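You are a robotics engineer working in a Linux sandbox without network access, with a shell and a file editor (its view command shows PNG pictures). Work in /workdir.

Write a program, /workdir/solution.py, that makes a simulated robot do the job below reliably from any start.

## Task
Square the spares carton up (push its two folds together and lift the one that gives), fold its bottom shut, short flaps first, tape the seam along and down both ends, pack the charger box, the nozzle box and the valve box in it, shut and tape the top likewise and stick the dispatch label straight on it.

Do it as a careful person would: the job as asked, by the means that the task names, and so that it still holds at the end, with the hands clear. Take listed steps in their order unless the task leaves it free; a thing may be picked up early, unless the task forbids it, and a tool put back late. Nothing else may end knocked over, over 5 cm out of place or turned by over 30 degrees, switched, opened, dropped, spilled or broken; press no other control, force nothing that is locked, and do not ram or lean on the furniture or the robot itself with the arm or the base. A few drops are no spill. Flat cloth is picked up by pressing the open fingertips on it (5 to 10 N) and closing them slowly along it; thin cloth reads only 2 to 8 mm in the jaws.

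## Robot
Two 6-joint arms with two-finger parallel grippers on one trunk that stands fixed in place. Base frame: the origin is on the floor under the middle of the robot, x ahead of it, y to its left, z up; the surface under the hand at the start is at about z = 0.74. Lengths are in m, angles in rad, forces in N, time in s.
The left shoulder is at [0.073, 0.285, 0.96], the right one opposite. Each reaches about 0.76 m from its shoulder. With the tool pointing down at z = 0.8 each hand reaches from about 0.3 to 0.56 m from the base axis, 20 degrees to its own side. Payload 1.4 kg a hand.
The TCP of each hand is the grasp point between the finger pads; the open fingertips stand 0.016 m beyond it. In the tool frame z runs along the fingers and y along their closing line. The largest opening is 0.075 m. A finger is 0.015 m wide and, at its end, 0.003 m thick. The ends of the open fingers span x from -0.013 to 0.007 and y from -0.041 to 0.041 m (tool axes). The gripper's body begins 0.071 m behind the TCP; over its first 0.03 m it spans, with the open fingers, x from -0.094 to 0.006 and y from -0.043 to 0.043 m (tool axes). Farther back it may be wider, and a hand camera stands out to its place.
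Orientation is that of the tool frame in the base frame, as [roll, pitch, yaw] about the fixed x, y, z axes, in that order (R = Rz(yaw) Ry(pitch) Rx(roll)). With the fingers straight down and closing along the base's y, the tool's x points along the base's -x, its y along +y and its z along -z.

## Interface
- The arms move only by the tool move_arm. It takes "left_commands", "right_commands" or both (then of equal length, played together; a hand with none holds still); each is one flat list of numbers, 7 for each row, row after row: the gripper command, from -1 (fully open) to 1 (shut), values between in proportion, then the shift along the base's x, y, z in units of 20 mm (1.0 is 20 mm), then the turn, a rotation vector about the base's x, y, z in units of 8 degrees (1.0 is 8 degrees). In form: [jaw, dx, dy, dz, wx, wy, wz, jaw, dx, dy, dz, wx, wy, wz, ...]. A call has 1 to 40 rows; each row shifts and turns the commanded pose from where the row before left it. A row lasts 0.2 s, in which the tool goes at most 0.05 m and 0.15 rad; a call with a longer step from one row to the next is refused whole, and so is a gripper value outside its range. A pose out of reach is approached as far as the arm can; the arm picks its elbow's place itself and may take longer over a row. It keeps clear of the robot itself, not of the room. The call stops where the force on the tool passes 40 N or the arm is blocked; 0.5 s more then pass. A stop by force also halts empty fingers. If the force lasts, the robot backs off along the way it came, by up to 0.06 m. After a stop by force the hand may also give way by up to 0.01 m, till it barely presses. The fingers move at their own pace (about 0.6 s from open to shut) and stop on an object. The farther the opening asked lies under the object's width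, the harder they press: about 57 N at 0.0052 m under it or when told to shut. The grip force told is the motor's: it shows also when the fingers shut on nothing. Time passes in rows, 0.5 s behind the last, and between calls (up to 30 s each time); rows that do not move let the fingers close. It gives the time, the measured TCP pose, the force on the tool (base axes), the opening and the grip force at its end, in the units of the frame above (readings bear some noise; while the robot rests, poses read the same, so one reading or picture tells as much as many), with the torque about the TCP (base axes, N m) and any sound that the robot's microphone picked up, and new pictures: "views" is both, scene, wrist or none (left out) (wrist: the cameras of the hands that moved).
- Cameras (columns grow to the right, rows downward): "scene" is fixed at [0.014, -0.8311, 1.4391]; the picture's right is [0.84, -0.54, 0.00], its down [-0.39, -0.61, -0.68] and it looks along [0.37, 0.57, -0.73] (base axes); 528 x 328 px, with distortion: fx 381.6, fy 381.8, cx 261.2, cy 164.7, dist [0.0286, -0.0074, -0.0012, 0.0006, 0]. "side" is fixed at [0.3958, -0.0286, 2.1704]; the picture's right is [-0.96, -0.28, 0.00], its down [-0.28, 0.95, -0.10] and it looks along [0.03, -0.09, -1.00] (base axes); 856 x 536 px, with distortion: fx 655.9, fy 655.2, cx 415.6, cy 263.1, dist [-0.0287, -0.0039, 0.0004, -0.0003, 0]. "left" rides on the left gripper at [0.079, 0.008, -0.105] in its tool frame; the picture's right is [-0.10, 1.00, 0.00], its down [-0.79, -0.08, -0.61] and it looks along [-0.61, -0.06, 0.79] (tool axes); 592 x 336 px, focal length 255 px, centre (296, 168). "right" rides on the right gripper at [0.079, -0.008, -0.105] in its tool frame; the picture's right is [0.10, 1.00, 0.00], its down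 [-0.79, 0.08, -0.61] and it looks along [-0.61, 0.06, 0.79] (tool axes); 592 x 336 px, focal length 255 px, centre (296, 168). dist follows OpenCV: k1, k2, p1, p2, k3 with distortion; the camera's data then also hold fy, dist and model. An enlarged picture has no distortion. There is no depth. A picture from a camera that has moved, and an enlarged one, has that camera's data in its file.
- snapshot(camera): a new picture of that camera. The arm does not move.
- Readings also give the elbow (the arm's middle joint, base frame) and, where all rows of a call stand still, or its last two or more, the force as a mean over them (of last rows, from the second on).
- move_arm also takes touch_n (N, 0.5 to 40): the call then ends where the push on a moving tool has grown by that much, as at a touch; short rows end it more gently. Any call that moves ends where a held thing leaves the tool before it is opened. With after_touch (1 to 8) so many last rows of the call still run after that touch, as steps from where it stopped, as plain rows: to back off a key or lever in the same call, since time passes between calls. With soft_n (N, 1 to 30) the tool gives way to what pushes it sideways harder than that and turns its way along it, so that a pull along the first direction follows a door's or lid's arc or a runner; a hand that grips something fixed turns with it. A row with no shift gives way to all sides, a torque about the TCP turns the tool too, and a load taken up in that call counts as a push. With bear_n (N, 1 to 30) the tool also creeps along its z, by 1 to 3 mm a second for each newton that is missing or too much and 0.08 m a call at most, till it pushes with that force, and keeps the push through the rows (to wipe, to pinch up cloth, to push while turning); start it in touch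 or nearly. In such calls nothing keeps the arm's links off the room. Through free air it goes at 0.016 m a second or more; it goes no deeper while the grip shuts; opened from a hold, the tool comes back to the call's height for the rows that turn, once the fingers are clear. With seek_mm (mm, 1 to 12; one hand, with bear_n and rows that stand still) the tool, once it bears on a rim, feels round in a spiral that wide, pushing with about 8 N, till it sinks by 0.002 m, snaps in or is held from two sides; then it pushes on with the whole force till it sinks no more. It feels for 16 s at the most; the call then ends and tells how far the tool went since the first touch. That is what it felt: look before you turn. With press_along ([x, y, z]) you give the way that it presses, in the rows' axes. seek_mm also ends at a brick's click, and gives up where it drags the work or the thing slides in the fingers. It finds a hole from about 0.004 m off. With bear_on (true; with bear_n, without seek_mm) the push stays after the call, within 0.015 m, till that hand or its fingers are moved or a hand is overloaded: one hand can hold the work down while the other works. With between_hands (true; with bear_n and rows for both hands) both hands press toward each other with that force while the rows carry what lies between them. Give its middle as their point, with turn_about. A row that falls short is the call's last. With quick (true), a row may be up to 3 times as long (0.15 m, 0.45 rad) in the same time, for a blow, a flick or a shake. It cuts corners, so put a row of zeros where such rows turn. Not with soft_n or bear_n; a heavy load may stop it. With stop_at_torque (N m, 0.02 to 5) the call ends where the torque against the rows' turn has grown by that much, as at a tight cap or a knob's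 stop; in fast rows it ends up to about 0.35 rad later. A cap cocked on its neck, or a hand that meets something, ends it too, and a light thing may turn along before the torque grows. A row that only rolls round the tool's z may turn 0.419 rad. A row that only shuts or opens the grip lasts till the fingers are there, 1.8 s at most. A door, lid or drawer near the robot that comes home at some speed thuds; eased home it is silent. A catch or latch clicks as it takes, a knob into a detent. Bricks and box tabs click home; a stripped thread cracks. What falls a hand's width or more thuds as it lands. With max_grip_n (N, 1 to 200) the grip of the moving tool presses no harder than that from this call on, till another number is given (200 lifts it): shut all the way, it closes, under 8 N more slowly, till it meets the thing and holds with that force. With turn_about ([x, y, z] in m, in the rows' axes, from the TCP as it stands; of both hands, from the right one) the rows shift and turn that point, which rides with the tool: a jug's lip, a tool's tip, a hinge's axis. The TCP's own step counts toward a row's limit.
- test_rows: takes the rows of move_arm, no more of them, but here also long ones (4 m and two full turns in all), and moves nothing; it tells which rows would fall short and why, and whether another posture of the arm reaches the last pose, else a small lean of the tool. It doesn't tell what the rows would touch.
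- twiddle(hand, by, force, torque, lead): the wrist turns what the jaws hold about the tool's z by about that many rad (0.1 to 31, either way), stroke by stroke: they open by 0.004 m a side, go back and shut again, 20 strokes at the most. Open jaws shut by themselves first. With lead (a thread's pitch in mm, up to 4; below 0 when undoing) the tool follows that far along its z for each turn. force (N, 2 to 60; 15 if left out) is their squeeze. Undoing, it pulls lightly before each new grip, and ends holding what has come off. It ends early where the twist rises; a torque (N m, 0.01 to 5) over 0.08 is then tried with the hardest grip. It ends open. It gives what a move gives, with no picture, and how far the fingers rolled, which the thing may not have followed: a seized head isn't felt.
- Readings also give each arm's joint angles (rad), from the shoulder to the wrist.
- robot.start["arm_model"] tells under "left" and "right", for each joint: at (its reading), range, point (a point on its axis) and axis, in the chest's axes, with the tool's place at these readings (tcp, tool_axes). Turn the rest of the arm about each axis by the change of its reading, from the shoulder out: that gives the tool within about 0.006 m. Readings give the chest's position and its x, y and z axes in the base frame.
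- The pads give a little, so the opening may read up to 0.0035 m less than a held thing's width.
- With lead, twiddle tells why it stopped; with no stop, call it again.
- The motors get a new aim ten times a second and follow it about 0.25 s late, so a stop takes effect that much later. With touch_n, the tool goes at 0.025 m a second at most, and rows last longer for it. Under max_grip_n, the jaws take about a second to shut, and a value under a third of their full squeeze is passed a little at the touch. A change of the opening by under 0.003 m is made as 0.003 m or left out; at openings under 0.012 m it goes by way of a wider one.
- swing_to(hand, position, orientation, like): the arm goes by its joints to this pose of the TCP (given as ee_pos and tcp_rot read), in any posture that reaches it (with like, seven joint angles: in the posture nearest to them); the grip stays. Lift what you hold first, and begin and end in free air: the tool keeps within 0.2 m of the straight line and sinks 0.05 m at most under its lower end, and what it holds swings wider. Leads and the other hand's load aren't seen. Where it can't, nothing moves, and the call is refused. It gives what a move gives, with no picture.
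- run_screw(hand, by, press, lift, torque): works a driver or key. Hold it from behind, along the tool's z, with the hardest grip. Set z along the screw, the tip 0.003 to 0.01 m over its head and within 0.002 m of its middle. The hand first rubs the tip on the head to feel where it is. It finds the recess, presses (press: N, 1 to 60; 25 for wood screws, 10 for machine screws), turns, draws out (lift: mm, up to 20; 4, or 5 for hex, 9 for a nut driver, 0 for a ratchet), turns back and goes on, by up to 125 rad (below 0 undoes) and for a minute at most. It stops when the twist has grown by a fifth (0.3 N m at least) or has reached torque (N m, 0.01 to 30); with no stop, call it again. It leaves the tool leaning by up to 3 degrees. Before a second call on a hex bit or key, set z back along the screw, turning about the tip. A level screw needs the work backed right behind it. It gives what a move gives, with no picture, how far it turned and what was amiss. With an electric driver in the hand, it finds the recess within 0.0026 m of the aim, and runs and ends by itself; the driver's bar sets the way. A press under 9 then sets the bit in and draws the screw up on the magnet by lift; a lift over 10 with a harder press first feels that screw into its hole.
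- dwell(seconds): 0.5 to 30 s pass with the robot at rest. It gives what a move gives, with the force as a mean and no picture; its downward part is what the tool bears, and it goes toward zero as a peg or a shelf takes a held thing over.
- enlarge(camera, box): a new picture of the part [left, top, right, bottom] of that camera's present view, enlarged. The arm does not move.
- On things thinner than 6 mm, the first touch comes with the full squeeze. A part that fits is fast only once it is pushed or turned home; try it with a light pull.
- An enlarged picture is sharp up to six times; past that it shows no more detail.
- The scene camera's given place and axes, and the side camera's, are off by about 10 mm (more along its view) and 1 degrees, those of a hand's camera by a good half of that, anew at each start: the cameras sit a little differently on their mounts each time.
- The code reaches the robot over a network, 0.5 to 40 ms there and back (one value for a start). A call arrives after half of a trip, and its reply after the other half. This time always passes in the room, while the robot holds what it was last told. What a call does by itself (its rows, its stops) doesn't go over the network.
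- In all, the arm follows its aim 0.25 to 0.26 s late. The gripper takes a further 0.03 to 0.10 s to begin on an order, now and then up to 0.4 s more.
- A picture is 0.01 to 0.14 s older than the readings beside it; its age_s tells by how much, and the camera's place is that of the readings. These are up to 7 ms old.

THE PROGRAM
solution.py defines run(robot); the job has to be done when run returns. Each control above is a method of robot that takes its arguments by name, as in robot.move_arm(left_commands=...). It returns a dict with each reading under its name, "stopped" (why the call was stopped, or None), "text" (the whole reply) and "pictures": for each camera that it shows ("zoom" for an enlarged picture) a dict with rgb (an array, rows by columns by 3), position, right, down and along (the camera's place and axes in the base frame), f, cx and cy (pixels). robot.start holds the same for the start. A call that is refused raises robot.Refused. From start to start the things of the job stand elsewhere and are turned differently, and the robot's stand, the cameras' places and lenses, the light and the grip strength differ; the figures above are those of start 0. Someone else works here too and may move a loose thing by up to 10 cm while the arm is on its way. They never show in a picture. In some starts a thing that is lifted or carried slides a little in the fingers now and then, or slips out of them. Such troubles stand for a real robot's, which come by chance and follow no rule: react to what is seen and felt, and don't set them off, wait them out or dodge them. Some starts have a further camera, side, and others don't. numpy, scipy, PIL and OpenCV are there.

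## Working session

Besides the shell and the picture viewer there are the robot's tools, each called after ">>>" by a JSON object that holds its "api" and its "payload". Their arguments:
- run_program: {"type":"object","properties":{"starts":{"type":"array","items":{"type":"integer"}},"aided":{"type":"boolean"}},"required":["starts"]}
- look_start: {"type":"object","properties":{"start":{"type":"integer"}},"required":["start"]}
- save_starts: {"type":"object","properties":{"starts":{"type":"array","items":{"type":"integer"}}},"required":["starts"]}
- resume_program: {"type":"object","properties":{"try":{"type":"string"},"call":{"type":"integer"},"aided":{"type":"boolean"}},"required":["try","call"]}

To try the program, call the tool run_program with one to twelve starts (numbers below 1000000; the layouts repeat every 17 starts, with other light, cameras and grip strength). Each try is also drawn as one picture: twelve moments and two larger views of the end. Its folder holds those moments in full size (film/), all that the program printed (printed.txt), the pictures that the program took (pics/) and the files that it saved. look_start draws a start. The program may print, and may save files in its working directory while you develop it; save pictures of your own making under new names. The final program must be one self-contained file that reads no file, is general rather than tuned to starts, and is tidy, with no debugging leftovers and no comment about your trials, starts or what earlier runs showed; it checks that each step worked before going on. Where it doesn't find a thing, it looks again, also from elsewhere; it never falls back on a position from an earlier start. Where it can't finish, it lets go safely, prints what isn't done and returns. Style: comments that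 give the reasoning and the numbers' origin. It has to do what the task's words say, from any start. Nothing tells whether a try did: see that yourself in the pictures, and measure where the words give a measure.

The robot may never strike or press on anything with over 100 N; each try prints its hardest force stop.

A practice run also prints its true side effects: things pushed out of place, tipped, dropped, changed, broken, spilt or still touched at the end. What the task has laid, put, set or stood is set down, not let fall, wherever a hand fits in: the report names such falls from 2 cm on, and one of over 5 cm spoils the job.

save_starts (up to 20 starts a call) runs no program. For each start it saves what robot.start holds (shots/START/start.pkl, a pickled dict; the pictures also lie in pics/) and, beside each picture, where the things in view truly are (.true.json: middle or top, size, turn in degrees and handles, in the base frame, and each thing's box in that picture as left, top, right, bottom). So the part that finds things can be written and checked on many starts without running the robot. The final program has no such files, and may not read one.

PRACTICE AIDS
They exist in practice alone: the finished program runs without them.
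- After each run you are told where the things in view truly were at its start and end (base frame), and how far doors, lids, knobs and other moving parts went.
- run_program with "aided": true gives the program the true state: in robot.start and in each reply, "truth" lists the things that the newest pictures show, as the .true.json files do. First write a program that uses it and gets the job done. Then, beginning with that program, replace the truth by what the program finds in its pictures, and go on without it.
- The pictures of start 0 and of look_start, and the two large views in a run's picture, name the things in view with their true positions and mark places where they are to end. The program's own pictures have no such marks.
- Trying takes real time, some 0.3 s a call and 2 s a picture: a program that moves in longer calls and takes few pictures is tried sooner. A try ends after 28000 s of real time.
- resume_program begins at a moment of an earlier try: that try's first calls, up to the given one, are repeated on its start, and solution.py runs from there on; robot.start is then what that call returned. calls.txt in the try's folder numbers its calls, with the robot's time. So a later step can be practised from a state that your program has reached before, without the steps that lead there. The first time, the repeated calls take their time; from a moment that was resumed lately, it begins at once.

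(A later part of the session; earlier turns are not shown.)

```bash
cd /workdir && cat src/a_base.py src/b_arm.py
```

```text
import re
from collections import Counter
from contextlib import suppress
from itertools import product

import cv2
import numpy as np
from scipy.ndimage import map_coordinates
from scipy.spatial import ConvexHull
from scipy.spatial.transform import Rotation

X, Y, Z = np.eye(3)
TABLE = 0.74                    # height of the work surface; the arms are calibrated against it
HANDS = ("left", "right")


class Trouble(Exception):
    """A step did not work out."""


# ---------------------------------------------------------------------------------------------
# Small geometry. Lengths are in m; angles are in degrees, except joint angles and rotation vectors.
# ---------------------------------------------------------------------------------------------

def vec(*values):
    return np.array(values, float)


def norm(v):
    return np.linalg.norm(v, axis=-1)


def unit(v):
    return np.asarray(v, float) / norm(v)[..., None]


def sin(degrees):
    return np.sin(np.radians(degrees))


def cos(degrees):
    return np.cos(np.radians(degrees))


def wrap(degrees, period=360):
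    return (degrees + period / 2) % period - period / 2


def bearing(v):
    return np.degrees(np.arctan2(v[1], v[0]))


def heading(yaw):
    return vec(cos(yaw), sin(yaw), 0)


def spin(axis, radians):
    """Rotation matrices about a unit axis, for one angle or an array of them."""
    x, y, z = axis
    k = np.array([[0, -z, y], [z, 0, -x], [-y, x, 0]])
    a = np.asarray(radians, float)[..., None, None]
    return np.eye(3) + np.sin(a) * k + (1 - np.cos(a)) * (k @ k)


def turn(axis, degrees):
    return spin(unit(axis), np.radians(degrees))


def rotvec(R):
    return Rotation.from_matrix(R).as_rotvec()


def matrix(v):
    return Rotation.from_rotvec(v).as_matrix()


def frame(z, x):
    """Axes (as columns) with this z, and x as near as can be to the one given."""
    z = unit(z)
    x = unit(x - z * (x @ z))
    return np.column_stack([x, np.cross(z, x), z])


def beads(a, b, ra, rb, n):
    """A row of n spheres [x, y, z, radius] from a to b."""
    return np.linspace([*a, ra], [*b, rb], n)


SIGNS = np.array([[i, j, k] for i in (-1, 1) for j in (-1, 1) for k in (-1, 1)])


class Block:
    """An oriented box: an obstacle for the planner, and a part of a model for the cameras."""

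    def __init__(self, centre, axes, size):
        self.centre, self.axes, self.half = np.asarray(centre, float), axes, np.asarray(size, float) / 2

    def corners(self):
        return self.centre + (SIGNS * self.half) @ self.axes.T

    def gap(self, spheres):
        d = np.abs((spheres[..., :3] - self.centre) @ self.axes) - self.half
        return norm(np.maximum(d, 0)) + np.minimum(d.max(-1), 0) - spheres[..., 3]

    def hides(self, eye, points):
        """Which points lie behind the block, seen from the eye."""
        start, rays = (eye - self.centre) @ self.axes, (points - eye) @ self.axes + 1e-9
        a, b = (-self.half - start) / rays, (self.half - start) / rays
        return np.maximum(np.minimum(a, b).max(-1), 0) < np.minimum(np.maximum(a, b).min(-1), 0.98)

    def spheres(self, radius):
        """Spheres that fill the block, for when a hand carries it."""
        reach = np.maximum(self.half - 0.7 * radius, 0)
        grid = np.meshgrid(*[np.linspace(-r, r, int(np.ceil(1.4 * r / radius)) + 1) for r in reach])
        points = self.centre + np.stack(grid, -1).reshape(-1, 3) @ self.axes.T
        return np.c_[points, np.full(len(points), radius)]


# ---------------------------------------------------------------------------------------------
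# The arms
# ---------------------------------------------------------------------------------------------

# Joint ranges and link lengths as robot.start["arm_model"] gives them (its third joint is a dummy).
RANGE = np.array([[-2.583, 3.019], [-1.535, 2.059], [0.035, 3.054], [-1.535, 1.535], [0.035, 3.106], [-2.059, 2.059]])
MOUNT, SHOULDER, UPPER, FORE, WRIST, HAND = vec(0.06, 0.3, 0.96), 0.02, 0.264, vec(0.245, 0, 0.06), 0.074, vec(0.1663, 0, -0.044)
TOOL_AXES = np.column_stack([-Z, Y, X])
TIP = 0.016                     # the fingertips stand this far beyond the TCP
OPEN = 0.075
MARGIN = 0.03                   # free moves keep this far from everything; the tool strays by half as much
# Each joint acts as a spring with dry friction: it stops short of its aim by LAG (rad) and gives
# way by torque / STIFFNESS. Both follow from commanded against measured angles.
LAG = vec(0.006, 0.013, 0.013, 0.017, 0.017, 0.016)
STIFFNESS = vec(80, 80, 80, 10, 10, 10)
STRAIN = 0.085                  # a tool that stays 0.1 m behind its command counts as blocked
# Spread of what the readings do not show: the arm's mounting (shift, tilt), the zeros of its
# joints, and its camera's mounting (shift, tilt). These 18 numbers are found anew at each start.
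ERROR_SPREAD = np.repeat([0.007, 0.02, 0.03, 0.03, 0.005, 0.01], 3)


def hand_spheres(opening):
    """The hand in tool axes: two wedge-shaped fingers, the body, and the camera on its stalk."""
    rows = []
    for s in (1, -1):
        y = s * opening / 2
        rows += [beads((-0.003, y + s * 0.002, 0.010), (-0.004, y + s * 0.011, -0.06), 0.008, 0.013, 6),
                 beads((-0.02, y + s * 0.005, -0.005), (-0.078, y + s * 0.011, -0.065), 0.007, 0.013, 5),
                 beads((-0.025, y + s * 0.008, -0.035), (-0.04, y + s * 0.011, -0.06), 0.012, 0.016, 2)]
    rows += [beads((x, -0.04, -0.088), (x, 0.04, -0.088), 0.021, 0.021, 3) for x in (-0.075, -0.044, -0.012)]
    rows += [beads((-0.044, 0, -0.12), (-0.044, 0, -0.166), 0.038, 0.04, 3),
             beads((0.01, 0, -0.112), (0.06, 0, -0.112), 0.01, 0.01, 4), [[0.087, 0, -0.112, 0.026]]]
    return np.vstack(rows)


class Way:
    """A waypoint: the TCP's true pose, the jaws' opening (None keeps it) and the force to push with."""

    def __init__(self, p, R, jaw=None, push=(0, 0, 0)):
        self.p, self.R, self.jaw, self.push = np.asarray(p, float), R, jaw, np.asarray(push, float)

    def shifted(self, by, jaw=None):
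        return Way(self.p + by, self.R, self.jaw if jaw is None else jaw)

    def back(self, distance, jaw=None):
        return self.shifted(-self.R[:, 2] * distance, jaw)


def tip_at(point, R, jaw=None, push=(0, 0, 0)):
    return Way(point - R[:, 2] * TIP, R, jaw, push)


def pointing(toward, tilt, roll=0):
    """Tool axes with the fingers tilted from straight down toward a bearing. At roll 0 the camera is on the low side."""
    return frame(heading(toward) * sin(tilt) - Z * cos(tilt), -heading(toward) * cos(tilt) - Z * sin(tilt)) @ turn(Z, roll)


def new_grasp(at, tool):
    """A grasp: the TCP's place and the tool's axes in the held thing's axes, and how far that has since slid and turned."""
    return dict(at=at, tool=tool, slid=np.zeros(3), turned=np.zeros(3))


def held(grasp):
    """The held thing's origin and axes, in tool axes."""
    axes = matrix(grasp["turned"]) @ grasp["tool"].T
    return grasp["slid"] - axes @ grasp["at"], axes


def holding(grasp, origin, axes, jaw=0, push=(0, 0, 0)):
    """The hand's waypoint for this pose of the held thing."""
    held_origin, held_axes = held(grasp)
    R = axes @ held_axes.T
    return Way(origin - R @ held_origin, R, jaw, push)


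class Arm:
    """Kinematics of one arm, and what is known of its state."""

    def __init__(self, name):
        self.name = name
        self.side = 1 if name == "right" else -1
        self.mount = MOUNT * vec(1, -self.side, 1)
        self.error = np.zeros(18)
        self.q = self.aim = self.command = None     # measured joints, wanted joints, last commanded pose
        self.width = self.jaw = OPEN                # measured and wanted opening
        self.drift = np.zeros(6)                    # which way each joint last went, -1 to 1
        self.bias = np.zeros(6)                     # what is left of the joints' lag, near one pose
        self.push, self.unsure = np.zeros(3), False     # unsure: the command is only an estimate
        self.let_go()

    def let_go(self):
        """Forget the held thing: its spheres, its weight (N) and middle, and the point that pushes (tool axes)."""
        self.cargo, self.weight, self.weight_at, self.point = np.zeros((0, 4)), 0.0, np.zeros(3), Z * TIP

    def holds(self):
        return self.width > self.jaw + 0.0012

    def chain(self, q):
        """TCP, tool axes, and the joints' places and axes as the readings have them; q may be a stack.
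        After the joints' places come the forearm's bend and the fifth joint's motor, which stands out from the wrist."""
        s = self.side
        q = np.moveaxis(np.asarray(q, float), -1, 0)
        R1 = spin(Z, s * q[0])
        R2, R3, R4 = (R1 @ spin(Y, a) for a in np.cumsum([q[1], q[2] - np.pi / 2, q[3]], axis=0))
        R5 = R4 @ spin(Z, -s * (q[4] - np.pi / 2))
        R6 = R5 @ spin(X, s * q[5])
        shoulder = self.mount + R1[..., 0] * SHOULDER
        elbow = shoulder + R2[..., 2] * UPPER
        wrist = elbow + R3 @ FORE
        knuckle = wrist + R4[..., 0] * WRIST
        places = np.stack([self.mount + 0 * elbow, shoulder, elbow, wrist, knuckle, knuckle, elbow + R3 @ vec(0.05, 0, 0.05), knuckle + R4[..., 2] * 0.06], -2)
        axes = np.stack([s * R1[..., 2], R1[..., 1], R1[..., 1], R1[..., 1], -s * R4[..., 2], s * R5[..., 0]], -2)
        return knuckle + R6 @ HAND, R6 @ TOOL_AXES, places, axes

    def solve(self, p, R):
        """Inverse of chain (elbow up): the joint angles, and how much reach is to spare."""
        s, fore = self.side, norm(FORE)
        knuckle = p - R @ TOOL_AXES.T @ HAND - self.mount
        pan = np.arctan2(knuckle[1], knuckle[0])
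        R6 = spin(Z, -pan) @ R @ TOOL_AXES.T
        pitch = (np.arctan2(-R6[2, 0], R6[0, 0]) + 2) % (2 * np.pi) - 2
        yaw = np.arcsin(np.clip(R6[1, 0], -1, 1))
        rest = spin(Z, -yaw) @ spin(Y, -pitch) @ R6
        out, up = norm(knuckle[:2]) - SHOULDER - WRIST * np.cos(pitch), knuckle[2] + WRIST * np.sin(pitch)
        span = np.hypot(out, up)
        bend = np.arccos(np.clip((span ** 2 - UPPER ** 2 - fore ** 2) / (2 * UPPER * fore), -1, 1))
        q2 = np.arctan2(out, up) - np.arctan2(fore * np.sin(bend), UPPER + fore * np.cos(bend))
        q3 = bend + np.arctan2(FORE[2], FORE[0])
        q = vec(s * pan, q2, q3, pitch - q2 - q3 + np.pi / 2, np.pi / 2 - s * yaw, s * np.arctan2(rest[2, 1], rest[1, 1]))
        return q, UPPER + fore - span

    def true(self, q=None, error=None):
        """Where the TCP, the tool axes and the joints truly are at these readings."""
        e = self.error if error is None else error
        p, R, places, _ = self.chain((self.q if q is None else q) + e[6:12])
        tilt, origin = matrix(e[3:6]), self.mount + e[:3]
        return origin + (p - self.mount) @ tilt.T, tilt @ R, origin + (places - self.mount) @ tilt.T

    def joints(self, way):
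        """The readings at which the TCP is truly at way, and the reach to spare."""
        tilt = matrix(self.error[3:6])
        q, spare = self.solve(self.mount + (way.p - self.mount - self.error[:3]) @ tilt, tilt.T @ way.R)
        return q - self.error[6:12], spare

    def posture(self, way):
        """The readings for a waypoint. Where a joint would come to its end, the tool turns about its pushing point instead."""
        def solved(turned):
            R = matrix(turned) @ way.R
            return self.joints(Way(way.p + (way.R - R) @ self.point, R))

        turned, keep = np.zeros(3), vec(0.02, 0.02, 0.02, 0.03, 0.13, 0.03)
        for _ in range(5):
            q, spare = solved(turned)
            beyond = q - np.clip(q, RANGE[:, 0] + keep, RANGE[:, 1] - keep)
            if np.abs(beyond).max() < 0.003:
                break
            slopes = np.column_stack([solved(turned + 0.01 * axis)[0] - q for axis in (X, Y, Z)]) / 0.01
            turned -= np.linalg.lstsq(slopes[beyond != 0], beyond[beyond != 0], rcond=0.1)[0]
        if spare < -0.015 or norm(turned) > 0.4 or np.abs(beyond).max() > 0.05:
            raise Trouble(f"the {self.name} arm cannot reach {np.round(way.p, 2)}")
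        return q

    def ease(self, q, spare=1.0):
        """How far (rad) a posture is from the joints' ends; below 0 it cannot be taken.
        Near its ends the fifth joint folds the hand against the wrist, so it keeps 0.25 more."""
        margin = np.minimum(q - RANGE[:, 0], RANGE[:, 1] - q) - vec(0, 0, 0, 0, 0.25, 0)
        return np.minimum(margin.min(-1), 10 * spare)

    def here(self, jaw=None, push=(0, 0, 0)):
        """The pose that the hand was last sent to."""
        return Way(*self.true(self.aim)[:2], jaw, push)

    def spheres(self, q=None, opening=None, laden=True):
        """The arm as spheres: 15 from the shoulder to the wrist, then the hand and what it holds."""
        p, R, places = self.true(q)
        hand = np.vstack([hand_spheres(self.width if opening is None else opening), self.cargo[:None if laden else 0]])
        mix = np.vstack([np.linspace(np.eye(8)[i], np.eye(8)[j], n) for i, j, n in ((1, 2, 5), (6, 3, 7), (4, 7, 3))])
        radii = np.r_[np.linspace(0.055, 0.05, 5), [0.042] * 9, 0.05, hand[:, 3]]
        centres = np.concatenate([mix @ places, p[..., None, :] + hand[:, :3] @ np.swapaxes(R, -1, -2)], -2)
        return np.concatenate([centres, np.broadcast_to(radii[:, None], centres.shape[:-1] + (1,))], -1)

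    def bulk(self, ways):
        """Spheres for each waypoint: of the arm as it stands, and of the posture that is commanded to make it push.
        The robot keeps the commanded postures of its arms apart."""
        q = np.array([self.joints(way)[0] for way in ways])
        pushing = q + [self.levers(posture, self.point) @ way.push / STIFFNESS for posture, way in zip(q, ways)]
        return np.concatenate([self.spheres(q, ways[0].jaw), self.spheres(pushing, ways[0].jaw, False)], -2)

    def levers(self, q, point):
        """Joint torques per newton (6 x 3) for a force at this point of the tool."""
        p, R, places, axes = self.chain(q)
        return np.cross(axes, p + R @ point - places[:6])

    def give(self, q):
        """How far the pushing point gives way for each newton (3 x 3)."""
        levers = self.levers(q, self.point)
        return levers.T @ (levers / STIFFNESS[:, None])

    def bearable(self, push):
        """The push, cut down to what the soft joints can keep up."""
        return push / max(norm(self.give(self.aim) @ push) / STRAIN, 1)

    def sag(self, q):
        return LAG * self.drift + self.bias + self.levers(q, self.weight_at) @ Z * self.weight / STIFFNESS

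    def command_for(self, q, push):
        """The pose to ask for so that the soft joints come to rest at q and push with that force."""
        self.drift = np.clip(self.drift + (q - self.aim) / 0.003, -1, 1)
        self.aim, self.push = q, push
        q = q + self.sag(q) + self.levers(q, self.point) @ push / STIFFNESS
        return self.chain(np.clip(q, RANGE[:, 0] + 0.005, RANGE[:, 1] - 0.005))[:2]

    def felt(self):
        """The force that the tool exerts, from how far the joints stay behind their command."""
        torque = (self.solve(*self.command)[0] - self.q - self.sag(self.q)) * STIFFNESS
        doubt = LAG * STIFFNESS
        return np.linalg.lstsq(self.levers(self.q, self.point) / doubt[:, None], torque / doubt, rcond=None)[0]

    def tip(self, q=None):
        """Where the tool's pushing point is."""
        p, R, _ = self.true(q)
        return p + R @ self.point

    def miss(self):
        return self.tip() - self.tip(self.aim)


def sphere_gap(a, b):
    """Least gap between each set of spheres in the stack a and the spheres b."""
    square = (a[..., :3] ** 2).sum(-1)[..., None] + (b[..., :3] ** 2).sum(-1)[..., None, :] \
        - 2 * a[..., :3] @ np.swapaxes(b[..., :3], -1, -2)
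    return (np.sqrt(np.maximum(square, 0)) - a[..., 3:] - b[..., None, :, 3]).min((-1, -2))


class Rig:
    """Moves both arms along true poses, and finds ways round obstacles."""

    def __init__(self, robot):
        self.robot = robot
        self.arms = {name: Arm(name) for name in HANDS}
        self.heard = ""
        self.random = np.random.default_rng(0)
        self.read(robot.start)
        self.restart()

    def read(self, reply):
        for name, arm in self.arms.items():
            if name + "_ee_pos" in reply:
                R = Rotation.from_euler("xyz", reply[name + "_tcp_rot"]).as_matrix()
                arm.q = arm.solve(np.array(reply[name + "_ee_pos"]), R)[0]
                arm.width = reply[name + "_gripper_width"]

    def restart(self):
        """At the start and after a stop, both hands' commands begin from the measured poses."""
        for arm in self.arms.values():
            arm.aim, arm.command = arm.q, arm.chain(arm.q)[:2]
            arm.drift, arm.bias, arm.push, arm.unsure = np.zeros(6), np.zeros(6), np.zeros(3), False

    def call(self, control, **arguments):
        try:
            reply = getattr(self.robot, control)(**arguments)
        except self.robot.Refused as refusal:
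            raise Trouble(f"{control} was refused: {refusal}")
        self.read(reply)
        self.heard += reply["text"]
        return reply

    def play(self, tracks, **options):
        """Send tracks of (joints, opening, push), one sample for each 0.2 s, as rows of move_arm."""
        count = len(next(iter(tracks.values())))
        rows, pushes = {name: [] for name in tracks}, []
        for i in range(count):
            steps = {}
            for name, track in tracks.items():
                arm = self.arms[name]
                q, arm.jaw, push = track[i]
                before, arm.command = arm.command, arm.command_for(q, push)
                steps[name] = arm.command[0] - before[0], rotvec(arm.command[1] @ before[1].T)
            # A row may go 0.05 m and 0.15 rad; its units are 20 mm and 8 degrees.
            parts = int(max(max(norm(d) / 0.049, norm(r) / 0.148) for d, r in steps.values())) + 1
            for name, (d, r) in steps.items():
                rows[name] += [[1 - 2 * self.arms[name].jaw / OPEN, *(d / parts / 0.02), *(r / parts / np.radians(8))]] * parts
            pushes += [{name: self.arms[name].push for name in tracks}] * parts
            if i == count - 1 or len(pushes) > 35:
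                reply = self.call("move_arm", **{n + "_commands": np.ravel(r).tolist() for n, r in rows.items()}, **options)
                if reply["stopped"]:
                    self.restart()
                    raise Trouble("a move was stopped: " + reply["stopped"])
                short = re.search(r"out of reach[^(]*\(row (\d+)", reply["text"])
                if short:
                    self.fell_short(pushes[int(short[1]) - 1])
                rows, pushes = {name: [] for name in tracks}, []

    def fell_short(self, pushes):
        """A row that falls short is its call's last, and leaves the command about where the arm got to."""
        short = max(norm(self.arms[name].miss()) for name in pushes)
        for name, push in pushes.items():
            arm = self.arms[name]
            arm.aim, arm.unsure = arm.q, True
            arm.command = arm.command_for(arm.q, push)
        if short > 0.02:
            raise Trouble("an arm fell short")

    def settle(self, name):
        """Rows only shift the command; where that is not known for sure, a swing to the present pose sets it anew."""
        arm = self.arms[name]
        if arm.unsure:
            q = arm.q
            p, R = arm.chain(q + arm.sag(q))[:2]
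            with suppress(Trouble):
                self.call("swing_to", hand=name, position=p.tolist(), orientation=Rotation.from_matrix(R).as_euler("xyz").tolist(), like=np.insert(q, 2, 0).tolist())
                arm.aim, arm.command, arm.push, arm.unsure = q, (p, R), np.zeros(3), False

    def move(self, speed=0.1, swivel=35, rate=20, wait=0, **ways):
        """Straight moves through waypoints (left=..., right=...), the hands keeping step with each other."""
        ways = {name: way if isinstance(way, list) else [way] for name, way in ways.items()}
        last = {name: arm.here(arm.jaw, arm.push) for name, arm in self.arms.items()}
        tracks = {name: [] for name in ways}
        for i in range(max(map(len, ways.values()))):
            legs = {name: (last[name], way[min(i, len(way) - 1)]) for name, way in ways.items()}
            seconds = max(max(norm(b.p - a.p) / speed, np.degrees(norm(rotvec(b.R @ a.R.T))) / swivel, norm(b.push - a.push) / rate)
                          for a, b in legs.values())
            count = int(seconds / 0.2 - 1e-6) + 1
            for name, (a, b) in legs.items():
                arm, jaw = self.arms[name], a.jaw if b.jaw is None else b.jaw
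                for f in np.arange(1, count + 1) / count:
                    q = arm.posture(Way(a.p + f * (b.p - a.p), matrix(f * rotvec(b.R @ a.R.T)) @ a.R))
                    tracks[name].append((q, jaw, a.push + f * (b.push - a.push)))
                last[name] = Way(b.p, b.R, jaw, b.push)
        # The spheres are about 10 mm fatter than the arms.
        gap = sphere_gap(*[arm.spheres(np.array([arm.aim] + [q for q, _, _ in tracks.get(name, [])])) for name, arm in self.arms.items()])
        if gap.min() < min(gap[0] - 0.003, -0.012):
            raise Trouble("the arms would meet")
        self.play({name: track + track[-1:] * round(wait / 0.2) for name, track in tracks.items()})

    def grip(self, name, opening, force=200):
        """Work the jaws of a hand that stands still; gives the opening reached."""
        arm = self.arms[name]
        self.play({name: [(arm.aim, opening, arm.push)] * 4}, max_grip_n=force)
        return arm.width

    def trim(self, *names):
        """Take out what friction has left of the error, before fine work near this pose."""
        for name in names:
            arm = self.arms[name]
            short = arm.aim - arm.q
            # A joint that has to go back must first cross its friction band.
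            back = (np.abs(short) > 0.004) & (short * arm.drift < 0)
            arm.drift[back] = np.sign(short[back])
            arm.bias += short * np.where(back, 0.5, 1)
        self.play({name: [(self.arms[name].aim, self.arms[name].jaw, self.arms[name].push)] for name in names})

    def clearance(self, name, q, blocks, opening=None, touched=None):
        """Least gap, for a stack of postures, to the table, the blocks, the arm's own links and the other arm.
        For work on the blocks in touched, the fingers' last 3 cm may touch those and the table, the rest may
        brush them, and the other arm is left out."""
        arm = self.arms[name]
        body = spheres = arm.spheres(q, opening)
        gaps = [block.gap(spheres[..., 3:, :]).min(-1) for block in blocks] + [sphere_gap(spheres[..., 15:, :], spheres[..., :9, :])]
        if touched is None:
            gaps.append(sphere_gap(spheres, self.arms[HANDS[name == "left"]].spheres()))
        else:
            body = np.delete(spheres, 15 + np.flatnonzero(hand_spheres(0)[:, 2] > TIP - 0.04), axis=-2)
            gaps += [block.gap(body).min(-1) + 0.006 for block in touched]
        return np.min(gaps + [(body[..., 2] - body[..., 3]).min(-1) - TABLE], axis=0)

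    def way_out(self, name, q, blocks, opening):
        """A posture with more room that can be reached from q by a short straight shift which comes no nearer to anything."""
        arm = self.arms[name]
        gap, (p, R, _) = self.clearance(name, q, blocks, opening), arm.true(q)
        if gap > MARGIN:
            return q
        shifts = [0.06 * unit(d) for d in [-R[:, 2], *(np.array(list(np.ndindex(3, 3, 3))) - 1)] if d.any()]
        ends, spare = map(np.array, zip(*[arm.joints(Way(p + shift, R)) for shift in shifts]))
        lines = np.linspace(q, ends, 9)[1:]
        gaps = self.clearance(name, lines, blocks, opening)
        merit = np.minimum(gaps, MARGIN + 0.004) + 2 * np.minimum(np.minimum.accumulate(gaps) - gap, 0) - 0.0005 * np.arange(8)[:, None]
        merit = np.where(arm.ease(lines) >= min(arm.ease(q), 0.05), merit, -1) - (spare < 0)
        return lines[np.unravel_index(merit.argmax(), merit.shape)] if merit.max() > gap else q

    def route(self, name, ends, blocks, opening):
        """Joint postures from one end to the other that keep the margin; nearer only where the ends are, or if there is no other way."""
        arm, margin = self.arms[name], MARGIN
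        end_gap = self.clearance(name, ends, blocks, opening)

        def free(a, b):
            q = np.linspace(a, b, int(np.abs(b - a).max() / 0.04) + 2)
            wanted = (end_gap - 0.004 + 0.06 * np.abs(q[:, None] - ends).max(-1)).min(-1)
            return (self.clearance(name, q, blocks, opening) >= np.minimum(wanted, margin)).all()

        if free(*ends):
            return list(ends)
        # Two trees of postures grow from the ends till they meet; then corners are cut.
        trees = [[(q, None)] for q in ends]
        for i in range(2400):
            tree, facing, margin = trees[i % 2], trees[1 - i % 2], MARGIN - 0.01 * (i // 800)
            about = tree[self.random.integers(len(tree))][0] if self.random.random() < 0.5 else ends[i % 2]
            target = np.clip(about + self.random.normal(0, self.random.choice([0.08, 0.2, 0.5, 1.0]), 6), *RANGE.T)
            near = min(tree, key=lambda node: norm(node[0] - target))
            q = near[0] + (target - near[0]) * min(1, 0.6 / norm(target - near[0]))
            if arm.ease(q) < min(0.1, arm.ease(near[0])) or not free(near[0], q):
                continue
            tree.append((q, near))
            met = min(facing, key=lambda node: norm(node[0] - q))
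            if free(q, met[0]):
                break
        else:
            raise Trouble(f"no free way for the {name} arm")
        path = []
        for node in (tree[-1], met)[::1 - 2 * (i % 2)]:
            path.reverse()
            while node:
                path.append(node[0])
                node = node[1]
        for _ in range(60):
            if len(path) > 2:
                i, j = np.sort(self.random.choice(len(path) - 1, 2, replace=False))
                a, b = (path[k] + (path[k + 1] - path[k]) * self.random.random() for k in (i, j))
                if free(a, b):
                    path[i + 1:j + 1] = [a, b]
        return path

    def travel(self, name, goal, blocks, jaw=None, pace=1.0):
        """Go through free air to a waypoint or a posture."""
        arm = self.arms[name]
        self.settle(name)
        if isinstance(goal, Way):
            goal, jaw = arm.posture(goal), goal.jaw if jaw is None else jaw
        jaw = arm.jaw if jaw is None else jaw
        opening = max(jaw, arm.width)
        ends = np.array([self.way_out(name, q, blocks, opening) for q in (arm.aim, goal)])
        track = []
        # 0.2 m/s and 0.65 rad/s stay within what a row allows; near things it goes at under half of that.
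        # The arm trails its command, so it waits at each corner, and takes 0.6 s to come to rest at the end.
        for path, share, rest, width in (([arm.aim, ends[0]], 0.45, 1, arm.jaw), (self.route(name, ends, blocks, opening), pace, 2, jaw), ([ends[1], goal], 0.45, 3, jaw)):
            dense = np.vstack([np.linspace(a, b, 20) for a, b in zip(path, path[1:])])
            p, R = arm.chain(dense)[:2]
            seconds = np.r_[0, np.cumsum(np.maximum(norm(np.diff(p, axis=0)) / 0.2, norm(rotvec(R[1:] @ np.swapaxes(R[:-1], 1, 2))) / 0.65))] / share
            times = np.linspace(0, seconds[-1], int(seconds[-1] / 0.2) + 2)[1:]
            if seconds[-1] > 1e-6:
                track += [(q, width) for q in [*np.column_stack([np.interp(times, seconds, c) for c in dense.T]), *[path[-1]] * rest]]
        arm.bias = np.zeros(6)
        self.play({name: [(q, width, np.zeros(3)) for q, width in track + [(goal, jaw)]]})
        if norm(arm.miss()) > 0.025:
            arm.unsure = True
            raise Trouble(f"the {name} hand did not arrive")
```

```bash
cd /workdir && cat src/c_vision.py src/d_things.py
```

```text
# ---------------------------------------------------------------------------------------------
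# Seeing: models made of convex parts are laid over the pictures, and fitted by their outlines
# ---------------------------------------------------------------------------------------------

FIXED_SPREAD = np.repeat([0.012, 0.018], 3)     # a fixed camera is off by about 10 mm and 1 degree
# Hue (degrees), saturation and brightness of each paint. Glare pales a colour but keeps its hue.
PAINTS = {"card": ((23, 52), (0.17, 2), 0.10), "table": ((95, 182), (0.10, 2), 0.05),
          "blue": ((209, 245), (0.24, 2), 0.20), "orange": ((6, 27), (0.30, 2), 0.20),
          "red": ((-25, 12), (0.28, 2), 0.15), "roll": ((22, 46), (0.36, 2), 0.12),
          "white": ((-999, 999), (-1, 0.19), 0.50)}


def ramp(value, at, width):
    return np.clip((value - at) / width + 0.5, 0, 1)


def sample(image, uv, outside=0.0):
    return map_coordinates(image, [uv[..., 1], uv[..., 0]], order=1, cval=outside)


class View:
    """One picture (without distortion), and the posture that the robot had in it."""

    def __init__(self, camera, picture, arms, errors):
        self.camera, self.arms, self.errors = camera, arms, errors
        self.rgb = np.asarray(picture["rgb"], np.uint8)
        self.size = np.array(self.rgb.shape[1::-1])
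        self.f, self.middle = picture["f"], vec(picture["cx"], picture["cy"])
        self.postures = {name: (arm.q, arm.width) for name, arm in arms.items()}
        self.place = np.array(picture["position"], float)
        self.axes = Rotation.from_matrix(np.column_stack([picture[k] for k in ("right", "down", "along")])).as_matrix()
        if camera in arms:      # a hand's camera is kept in tool axes
            p, R = arms[camera].chain(arms[camera].q)[:2]
            self.place, self.axes = (self.place - p) @ R, R.T @ self.axes
        self.maps, self.screens = {}, []        # screens: the other things, which may hide what is sought

    def pose(self, error=None):
        e = self.errors[self.camera] if error is None else error
        place, axes = self.place + e[-6:-3], matrix(e[-3:]) @ self.axes
        if self.camera in self.arms:
            p, R, _ = self.arms[self.camera].true(self.postures[self.camera][0], e)
            return p + R @ place, R @ axes
        return place, axes

    def project(self, points, pose=None):
        place, axes = pose or self.pose()
        local = (points - place) @ axes
        return self.middle + self.f * local[..., :2] / np.maximum(local[..., 2:], 1e-3)

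    def paint(self, name):
        """How much each pixel looks like this paint, 0 to 1; "thing" is all that is not table."""
        if name == "thing":
            return 1 - self.paint("table")
        if name not in self.maps:
            hue, saturation, value = cv2.split(cv2.cvtColor(cv2.GaussianBlur(self.rgb / np.float32(255), (0, 0), 0.7), cv2.COLOR_RGB2HSV))
            hue = (hue + 60) % 360 - 60
            (h0, h1), (s0, s1), v0 = PAINTS[name]
            self.maps[name] = (ramp(hue, h0, 6) * ramp(hue, h1, -6) * ramp(saturation, s0, 0.08)
                               * ramp(saturation, s1, -0.08) * ramp(value, v0, 0.08))
        return self.maps[name]

    def sees(self, points, border=4):
        """Which points lie in the picture with nothing in front of them."""
        place, axes = pose = self.pose()
        if "robot" not in self.maps:
            u, v = np.meshgrid(*[np.arange(2, n + 4, 4) for n in self.size])
            rays = unit(np.dstack([(np.dstack([u, v]) - self.middle) / self.f, np.ones(u.shape)]) @ axes.T)
            spheres = np.vstack([self.arms[name].spheres(q, width, False) for name, (q, width) in self.postures.items()]
                                + [beads((-0.04, 0, 0.75), (-0.04, 0, 1.5), 0.05, 0.05, 14)])
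            depth = np.full(u.shape, 9.0)
            for centre, radius in zip(spheres[:, :3] - place, spheres[:, 3] + 0.002):
                if norm(centre) > radius + 0.03:    # nearer than that is the camera's own stalk
                    depth[rays @ centre > np.sqrt(centre @ centre - radius ** 2)] = norm(centre) - radius
            if self.camera in self.arms:            # the rail of the fingers crosses the bottom of a hand's picture
                depth[(v > 252) & (np.abs(u - self.middle[0]) < 200)] = 0
            self.maps["robot"] = depth
        uv = self.project(points, pose)
        cell = (np.clip(uv, 0, self.size - 1) // 4).astype(int)
        seen = ((uv > border) & (uv < self.size - 1 - border)).all(-1) & (self.maps["robot"][cell[..., 1], cell[..., 0]] > norm(points - place))
        return seen & ~np.any([block.hides(place, points) for block in self.screens], axis=0)

    def contrast(self, a, b):
        """How clearly an edge shows along the lines from a to b (rows of points), summed over those that are in view.
        Each counts from -0.4 (no edge) to 0.6."""
        if "slope" not in self.maps:
            shade = np.log(cv2.GaussianBlur(np.float32(self.rgb[..., 0]), (0, 0), 1.0) + 15)
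            self.maps["slope"] = [cv2.Sobel(shade, -1, *order) / 8 for order in ((1, 0), (0, 1))]
        points = a[..., None, :] + np.linspace(0.06, 0.94, 16)[:, None] * (b - a)[..., None, :]
        uv = self.project(points)
        across = unit(uv[..., -1:, :] - uv[..., :1, :] + 1e-9)[..., ::-1] * vec(1, -1)
        slope = np.abs(sum(sample(m, uv) * across[..., k] for k, m in enumerate(self.maps["slope"])))
        return ((slope / (slope + 0.03) - 0.4) * self.sees(points)).sum(-1)

    def outline(self, parts):
        """Points along the visible outlines of parts [(corners, paint)], about 7 pixels apart.
        Each is a mix of two corners (a row of weights), with its outward direction and its paint."""
        place, _ = pose = self.pose()
        corners = np.vstack([c for c, _ in parts])
        cones, weights, normals, paints, first = [], [], [], [], 0
        for points, paint in parts:
            # The faces of the hull of a part and the camera that meet at the camera graze the part's outline.
            hull = ConvexHull(np.vstack([points, place]), qhull_options="QJ")
            grazing = (hull.simplices == len(points)).any(1)
            cones.append((hull.equations[grazing, :3], paint))
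            for (i, j, _), normal in zip(np.sort(hull.simplices[grazing]), cones[-1][0]):
                count = min(int(self.f * norm(unit(points[i] - place) - unit(points[j] - place)) / 7 + 0.5), 30)
                mix = np.zeros((count, len(corners)))
                mix[:, first + i] = (np.arange(count) + 0.5) / max(count, 1)
                mix[:, first + j] = 1 - mix[:, first + i]
                weights += [mix]
                normals += [normal] * count
                paints += [paint] * count
            first += len(points)
        weights, normals, paints = np.vstack(weights), np.reshape(normals, (-1, 3)), np.array(paints, str)
        points = weights @ corners
        keep = self.sees(points)
        for pixels in (1.5, 4):     # no other part of the same paint may lie just outside
            rays = unit(points - place) + normals * pixels / self.f
            for planes, paint in cones:
                keep &= ~((rays @ planes.T < 0).all(1) & (paints == paint))
        return weights[keep], normals[keep], paints[keep]

    def edges(self, uv, outward, paints, reach):
        """Seek the end of the paint within reach pixels of each point; gives how far out it lies, and whether it was found."""
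        span = int(reach.max(initial=0)) + 4
        steps = np.arange(-span, span + 1)
        line = uv[:, None] + steps[:, None] * outward[:, None]
        amount = np.zeros(line.shape[:2])
        for paint in set(paints):
            amount[paints == paint] = sample(self.paint(paint), line[paints == paint], np.nan)
        inside = (amount[:, :-6] + amount[:, 1:-5] + amount[:, 2:-4]) / 3
        outside = (amount[:, 4:-2] + amount[:, 5:-1] + amount[:, 6:]) / 3
        drop, far = np.nan_to_num(inside - outside), np.abs(steps[3:-3]) / reach[:, None]
        best = np.argmax(np.where(far <= 1, drop - 0.3 * far, -9), 1)
        found, offset = drop[np.arange(len(uv)), best] > 0.5, steps[3:-3][best].astype(float)
        # Finer than a pixel: the colour's share of the inside colour, summed across the edge.
        for _ in range(2):
            line = uv[:, None] + (offset[:, None] + np.arange(-2.5, 2.6, 0.5))[..., None] * outward[:, None]
            colour = np.stack([sample(self.rgb[..., k].astype(np.float32), line) for k in range(3)], -1)
            colour = colour - 0.8 * colour.mean(-1, keepdims=True)      # shadows hug edges, so brightness counts little
            colour = colour - colour[:, -2:].mean(1, keepdims=True)
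            step = colour[:, :2].mean(1, keepdims=True)
            share = np.clip((colour * step).sum(-1) / ((step ** 2).sum(-1) + 1), 0, 1)
            offset += np.clip(share[:, 2:-2].sum(1) * 0.5 - 1.75, -1, 1)
        return offset, found


class Fit(dict):
    """Fitted values by name. Of the outline's points, seen are in view and count lie on an edge; support is their share."""
    support, count, seen = 0.0, 0, 0

    def merit(self):
        return self.support * min(self.count, 150)


def fit(views, model, guess, spread, reaches=(0.02, 0.012, 0.006, 0.004, 0.003)):
    """Fit the values named in spread so that the outlines of model(values) lie on edges in all views.
    A camera's name among them stands for that camera's errors. Each round seeks edges within its reach (m)."""
    sizes = [np.size(s) for s in spread.values()]
    names, scale = np.repeat(list(spread), sizes), np.hstack(list(spread.values()))

    def unpack(x):
        changes = np.split(x * scale, np.cumsum(sizes)[:-1])
        return Fit(guess, **{k: guess[k] + d.reshape(np.shape(guess[k])) for k, d in zip(spread, changes)})

    def corners(values):
        return np.vstack([c for c, _ in model(values)])

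    cameras = {view.camera for view in views}
    x = np.zeros(len(scale))
    for reach in reaches:
        values = unpack(x)
        parts, now = model(values), corners(values)
        nudged = [unpack(x + 0.01 * e) for e in np.eye(len(x))]
        moved = [None if name in cameras else corners(v) for name, v in zip(names, nudged)]
        rows, misses, ranges, seen = [np.zeros((0, len(x)))], [[]], [[]], 0
        for view in views:
            if view.camera in spread:
                view.errors[view.camera][:] = values[view.camera]
            pose = view.pose()
            weights, normals, paints = view.outline(parts)
            uv, outward = view.project(weights @ now, pose), unit((normals @ pose[1])[:, :2])
            pixels = np.clip(reach * view.f / norm(weights @ now - pose[0]), 2.5, 50)
            offset, found = view.edges(uv, outward, paints, pixels)
            weights, outward, uv, seen = weights[found], outward[found], uv[found], seen + len(found)
            row = np.zeros((len(uv), len(x)))
            for i, name in enumerate(names):
                if name == view.camera:
                    row[:, i] = ((view.project(weights @ now, view.pose(nudged[i][name])) - uv) * outward).sum(1) / 0.01
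                elif name not in cameras:
                    row[:, i] = ((view.project(weights @ moved[i], pose) - uv) * outward).sum(1) / 0.01
            rows.append(row), misses.append(offset[found]), ranges.append(pixels[found])
        J, miss, slack = np.vstack(rows), np.hstack(misses), np.hstack(ranges) / 4
        step = np.zeros(len(x))
        for widen in (4, 2, 1, 1):
            # Points far off count less. Neighbours share their errors, so one counts as 3 pixels unsure.
            weight = 1 / (9 + slack ** 2) / (1 + ((miss - J @ step) / (slack * widen)) ** 2)
            step = np.linalg.solve(J.T @ (J * weight[:, None]) + np.eye(len(x)), J.T @ (miss * weight) - x)
        x = x + step
    result = unpack(x)
    result.count = int((np.abs(miss - J @ step) < np.maximum(3.5 * slack - 0.7, 1.5)).sum())
    result.support, result.seen = result.count / max(seen, 1), seen
    for camera in cameras & set(spread):
        views[0].errors[camera][:] = result[camera]
    return result


def search(views, model, guess, span, twist, step=0.012):
    """The x, y and yaw within span and twist of guess at which the model's paint best fills its outline and ends there."""
    parts, middle = model(guess), vec(guess["x"], guess["y"], 0)
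    shifts = np.stack(np.meshgrid(*[np.arange(-span, span + 1e-6, step)] * 2, [0]), -1).reshape(-1, 1, 3)
    turns = np.arange(-twist, twist + 1, 5)
    scores = np.zeros((len(turns), len(shifts)))
    for view in views:
        weights, normals, paints = (a[::2] for a in view.outline(parts))
        points, pose = weights @ np.vstack([c for c, _ in parts]) - middle, view.pose()
        for i, angle in enumerate(turns):
            for out in vec(-2, -0.8, 0.8, 2) * step:
                uv = view.project(middle + shifts + (points + out * normals) @ turn(Z, angle).T, pose)
                for paint in set(paints):
                    scores[i] -= np.sign(out) * sample(view.paint(paint), uv[:, paints == paint], 0.3).sum(1) / max(len(points), 20)
    i, j = np.unravel_index(scores.argmax(), scores.shape)
    return dict(guess, x=guess["x"] + shifts[j, 0, 0], y=guess["y"] + shifts[j, 0, 1], yaw=guess["yaw"] + turns[i])


CELL = 0.004
PLAN = np.stack(np.meshgrid(np.arange(0.05, 0.95, CELL), np.arange(-0.95, 0.6, CELL), indexing="ij"), -1)


def plan_view(views, paint, height):
    """A map of the table from above: how much of the paint the views show on a level plane, and how many see each cell."""
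    points = np.dstack([PLAN, np.full(PLAN.shape[:2], height)])
    total, count = np.zeros((2,) + PLAN.shape[:2])
    for view in views:
        # Grazing views smear tall things far across the plane.
        seen = view.sees(points) & (unit(points - view.pose()[0])[..., 2] < -0.4)
        total[seen] += sample(view.paint(paint), view.project(points[seen]))
        count += seen
    return total / np.maximum(count, 1), count


def rectangles(views, paint, height, size, rim=0.012, allowed=True, wanted=3):
    """The best places [(score, x, y, yaw)] for a level rectangle of this paint, with none of it on a rim round it."""
    amount, count = plan_view(views, paint, height)
    evidence = np.float32((2 * amount - 1) * (count > 0))
    reach = int((norm(size) / 2 + 1.5 * rim) / CELL)
    offsets = np.stack(np.meshgrid(*[np.arange(-reach, reach + 1) * CELL] * 2, indexing="ij"), -1)
    yaws, scores = np.arange(-180, 0, 6), []
    for yaw in yaws:
        beyond = (np.abs(offsets @ turn(Z, yaw)[:2, :2]) - np.divide(size, 2)).max(-1)
        inner, outer = beyond < 0, (beyond >= 0) & (beyond < rim)
        scores.append(cv2.filter2D(evidence, -1, np.float32(0.6 * inner / inner.sum() - 0.4 * outer / outer.sum()), borderType=cv2.BORDER_CONSTANT))
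    best, which = np.where(allowed, np.max(scores, 0), -1), np.argmax(scores, 0)
    found = []
    for _ in range(wanted):
        cell = np.unravel_index(best.argmax(), best.shape)
        found.append((best[cell], *PLAN[cell], yaws[which[cell]]))
        best[norm(PLAN - PLAN[cell]) < min(size)] = -1
    return found


# ---------------------------------------------------------------------------------------------
# The things of the job, with their sizes as measured
# ---------------------------------------------------------------------------------------------

LENGTH, WIDTH, BOARD, FLAP = 0.24, 0.17, 0.0035, 0.087      # inside length and width of the carton
SHORT_WALL, LONG_WALL = 0.093, 0.101                        # the long flaps hinge one board higher
FLAPS = ("left end", "right end", "near", "far")                 # two short flaps, then two long ones


class Carton:
    """The carton from its values: x, y, yaw, shear (the angle at its left fold) and the upper flaps' angles.

    u runs along its length to the robot's right, w across it away from the robot. It is either "lying" on a long
    wall, with the end that will be the upper one toward the robot, or stands on its other end, which may be "sealed".
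    Own axes: u, across, and along the tube toward the upper flaps. Flaps stand at 0 and are shut at 90."""

    def __init__(self, values):
        self.values = values
        self.yaw, self.shear, self.lying, self.sealed = (values[key] for key in ("yaw", "shear", "lying", "sealed"))
        self.foot = LONG_WALL / 2 + (BOARD / 2 if self.sealed else FLAP)        # from the middle to the end that it stands on
        self.u = heading(self.yaw)
        self.w = np.cross(Z, self.u)
        if self.lying:
            self.axes, height = np.column_stack([self.u, Z, -self.w]), BOARD + WIDTH / 2 * sin(self.shear)
        else:
            self.axes, height = np.column_stack([self.u, self.w, Z]), self.foot
        self.centre = vec(values["x"], values["y"], TABLE + height)
        self.top = self.centre + Z * (LONG_WALL + BOARD) / 2        # the middle of the shut top

    def wall(self, name):
        """A wall's middle, its direction along, its inward normal, its length and its height."""
        u, v, n = self.axes.T
        slant = u * cos(self.shear) + v * sin(self.shear)
        sign = -1 if name in FLAPS[::2] else 1
        if name in FLAPS[:2]:
            inward = -sign * np.cross(slant, n)
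            return self.centre + sign * u * LENGTH / 2 - inward * BOARD / 2, slant, inward, WIDTH, SHORT_WALL
        return self.centre + sign * (slant * WIDTH / 2 + v * BOARD / 2), u, -sign * v, LENGTH, LONG_WALL

    def flap(self, name, angle=None, end=1):
        """A flap's hinge, its direction from the hinge to its edge, and the normal along which it is folded."""
        middle, _, inward, _, height = self.wall(name)
        n, a = self.axes[:, 2] * end, self.values[name] if angle is None else angle
        return middle + n * height / 2, n * cos(a) + inward * sin(a), inward * cos(a) - n * sin(a)

    def blocks(self, *without):
        """Its walls and flaps, but for these upper flaps."""
        blocks = []
        for name in FLAPS:
            middle, along, inward, length, height = self.wall(name)
            blocks.append(Block(middle, np.column_stack([along, self.axes[:, 2], inward]), (length, height, BOARD)))
            for end, angle in ((1, None), (-1, 90 * self.sealed))[name in without:]:
                hinge, out, normal = self.flap(name, angle, end)
                blocks.append(Block(hinge + out * FLAP / 2, np.column_stack([along, out, normal]), (length - 0.004, FLAP, BOARD)))
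        return blocks

    def points(self):
        """Points 3 cm apart all over its boards."""
        return np.vstack([block.spheres(0.02)[:, :3] for block in self.blocks()] + [block.corners() for block in self.blocks()])

    def but(self, **changes):
        return Carton(dict(self.values, **changes))


def carton_model(values):
    return [(block.corners(), "card") for block in Carton(values).blocks()]


def flat_carton(x, y, yaw):
    return dict(dict.fromkeys(FLAPS, 0.0), x=x, y=y, yaw=yaw, shear=2.2, lying=True, sealed=False)


def placed(values, offset, size):
    """A block that stands on the table, offset (along, across) from the place in values."""
    axes = turn(Z, values["yaw"])
    return Block(vec(values["x"], values["y"], values.get("floor", TABLE) + size[2] / 2) + axes @ vec(*offset, 0), axes, size)


def top_face(block):
    return block.corners()[1::2]


BOXES = {"charger box": ((0.105, 0.055, 0.040), "blue"), "nozzle box": ((0.085, 0.045, 0.032), "orange"),
         "valve box": ((0.070, 0.050, 0.036), "white")}
LABEL, FEEDER, FEEDER_BACK = (0.114, 0.076), (0.118, 0.120, 0.075), 0.026   # the label's yaw points from its barcode to the feeder's back
LEAFLET = vec(0.193, 0.42, 0.265)                                           # a tent, its yaw from its front to its back


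def box_parts(name, centre, axes):
    size, paint = BOXES[name]
    block = Block(centre, axes, size)
    # A white box's sides look dark in the shade, so only its top counts as white.
    return [(top_face(block) if paint == "white" else block.corners(), paint)]


def box_block(values):
    return placed(values, (0, 0), BOXES[values["name"]][0])


def box_model(values):
    block = box_block(values)
    return [(block.corners(), "thing")] + box_parts(values["name"], block.centre, block.axes)


def feeder_model(values):
    return [(placed(values, (FEEDER_BACK, 0), FEEDER).corners(), "thing"), (top_face(placed(values, (0, 0), (*LABEL, FEEDER[2]))), "white"),
            (top_face(placed(values, (0, 0), (*LABEL, FEEDER[2]))), "thing")]


def leaflet_front(values):
    depth, width, height = LEAFLET
    axes = turn(Z, values["yaw"]) @ turn(Y, np.degrees(np.arctan2(depth / 2, height)))
    return Block(placed(values, (-depth / 4, 0), LEAFLET).centre, axes, (0.002, width, np.hypot(depth / 2, height)))


def leaflet_model(values):
    return [(leaflet_front(values).corners(), "white")]


# The tape gun's own axes: forward along the handle, toward the side that leads when taping, and along the roll.
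# It lies on the table with the third pointing down.
HANDLE = Block((-0.095, 0.0175, 0), np.eye(3), (0.126, 0.022, 0.027))
ROLL, ROLL_RADIUS, HUB_RADIUS, GUN_HALF = vec(0.031, -0.007, 0), 0.054, 0.036, 0.029
ROLLER, ROLLER_RADIUS = vec(0.136, 0.053, 0), 0.012
CIRCLE = np.array([heading(a) for a in range(0, 360, 15)])
GUN_SPHERES = np.vstack([beads((-0.148, 0.0175, 0), (-0.04, 0.0175, 0), 0.017, 0.017, 7),
                         [[*(ROLL + 0.03 * c + Z * z), 0.025] for c in CIRCLE[::3] for z in (-0.006, 0.006)],
                         beads(ROLLER - Z * 0.018, ROLLER + Z * 0.018, 0.012, 0.012, 3),
                         beads((0.11, 0.035, -0.015), (0.11, 0.035, 0.015), 0.015, 0.015, 2), [[-0.04, -0.022, 0.018, 0.016]]])


def gun_parts(origin, axes):
    """The handle, the roll, and the hub that shows on one face of the roll."""
    parts = [(HANDLE.corners(), "red"), (np.vstack([ROLL + ROLL_RADIUS * CIRCLE + Z * z for z in (-0.025, 0.025)]), "roll"),
             (ROLL + HUB_RADIUS * CIRCLE - Z * 0.025, "red")]
    return [(origin + corners @ axes.T, paint) for corners, paint in parts]


def lying_gun(values):
    return vec(values["x"], values["y"], TABLE + GUN_HALF), frame(-Z, heading(values["yaw"]))


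def gun_model(values):
    return gun_parts(*lying_gun(values))


MODELS = dict(dict.fromkeys(BOXES, box_model), feeder=feeder_model, leaflet=leaflet_model, gun=gun_model, carton=carton_model)


def obstacle(name, values):
    """The blocks that the arms have to keep clear of."""
    if name == "carton":
        return Carton(values).blocks()
    if name == "leaflet":
        return [leaflet_front(values), placed(values, (LEAFLET[0] / 4, 0), LEAFLET * vec(0.5, 1, 1))]
    if name == "feeder":
        return [placed(values, (FEEDER_BACK, 0), FEEDER), Block(vec(values["x"], values["y"], TABLE + FEEDER[2]), turn(Z, values["yaw"]), (*LABEL, 0.002))]
    if name == "gun":
        return [placed(values, (-0.095, -0.0175), (0.126, 0.024, 0.045)), placed(values, (0.02, 0.007), (0.135, 0.11, 0.058)),
                placed(values, (0.115, -0.04), (0.07, 0.05, 0.058))]
    return [box_block(values)]
```

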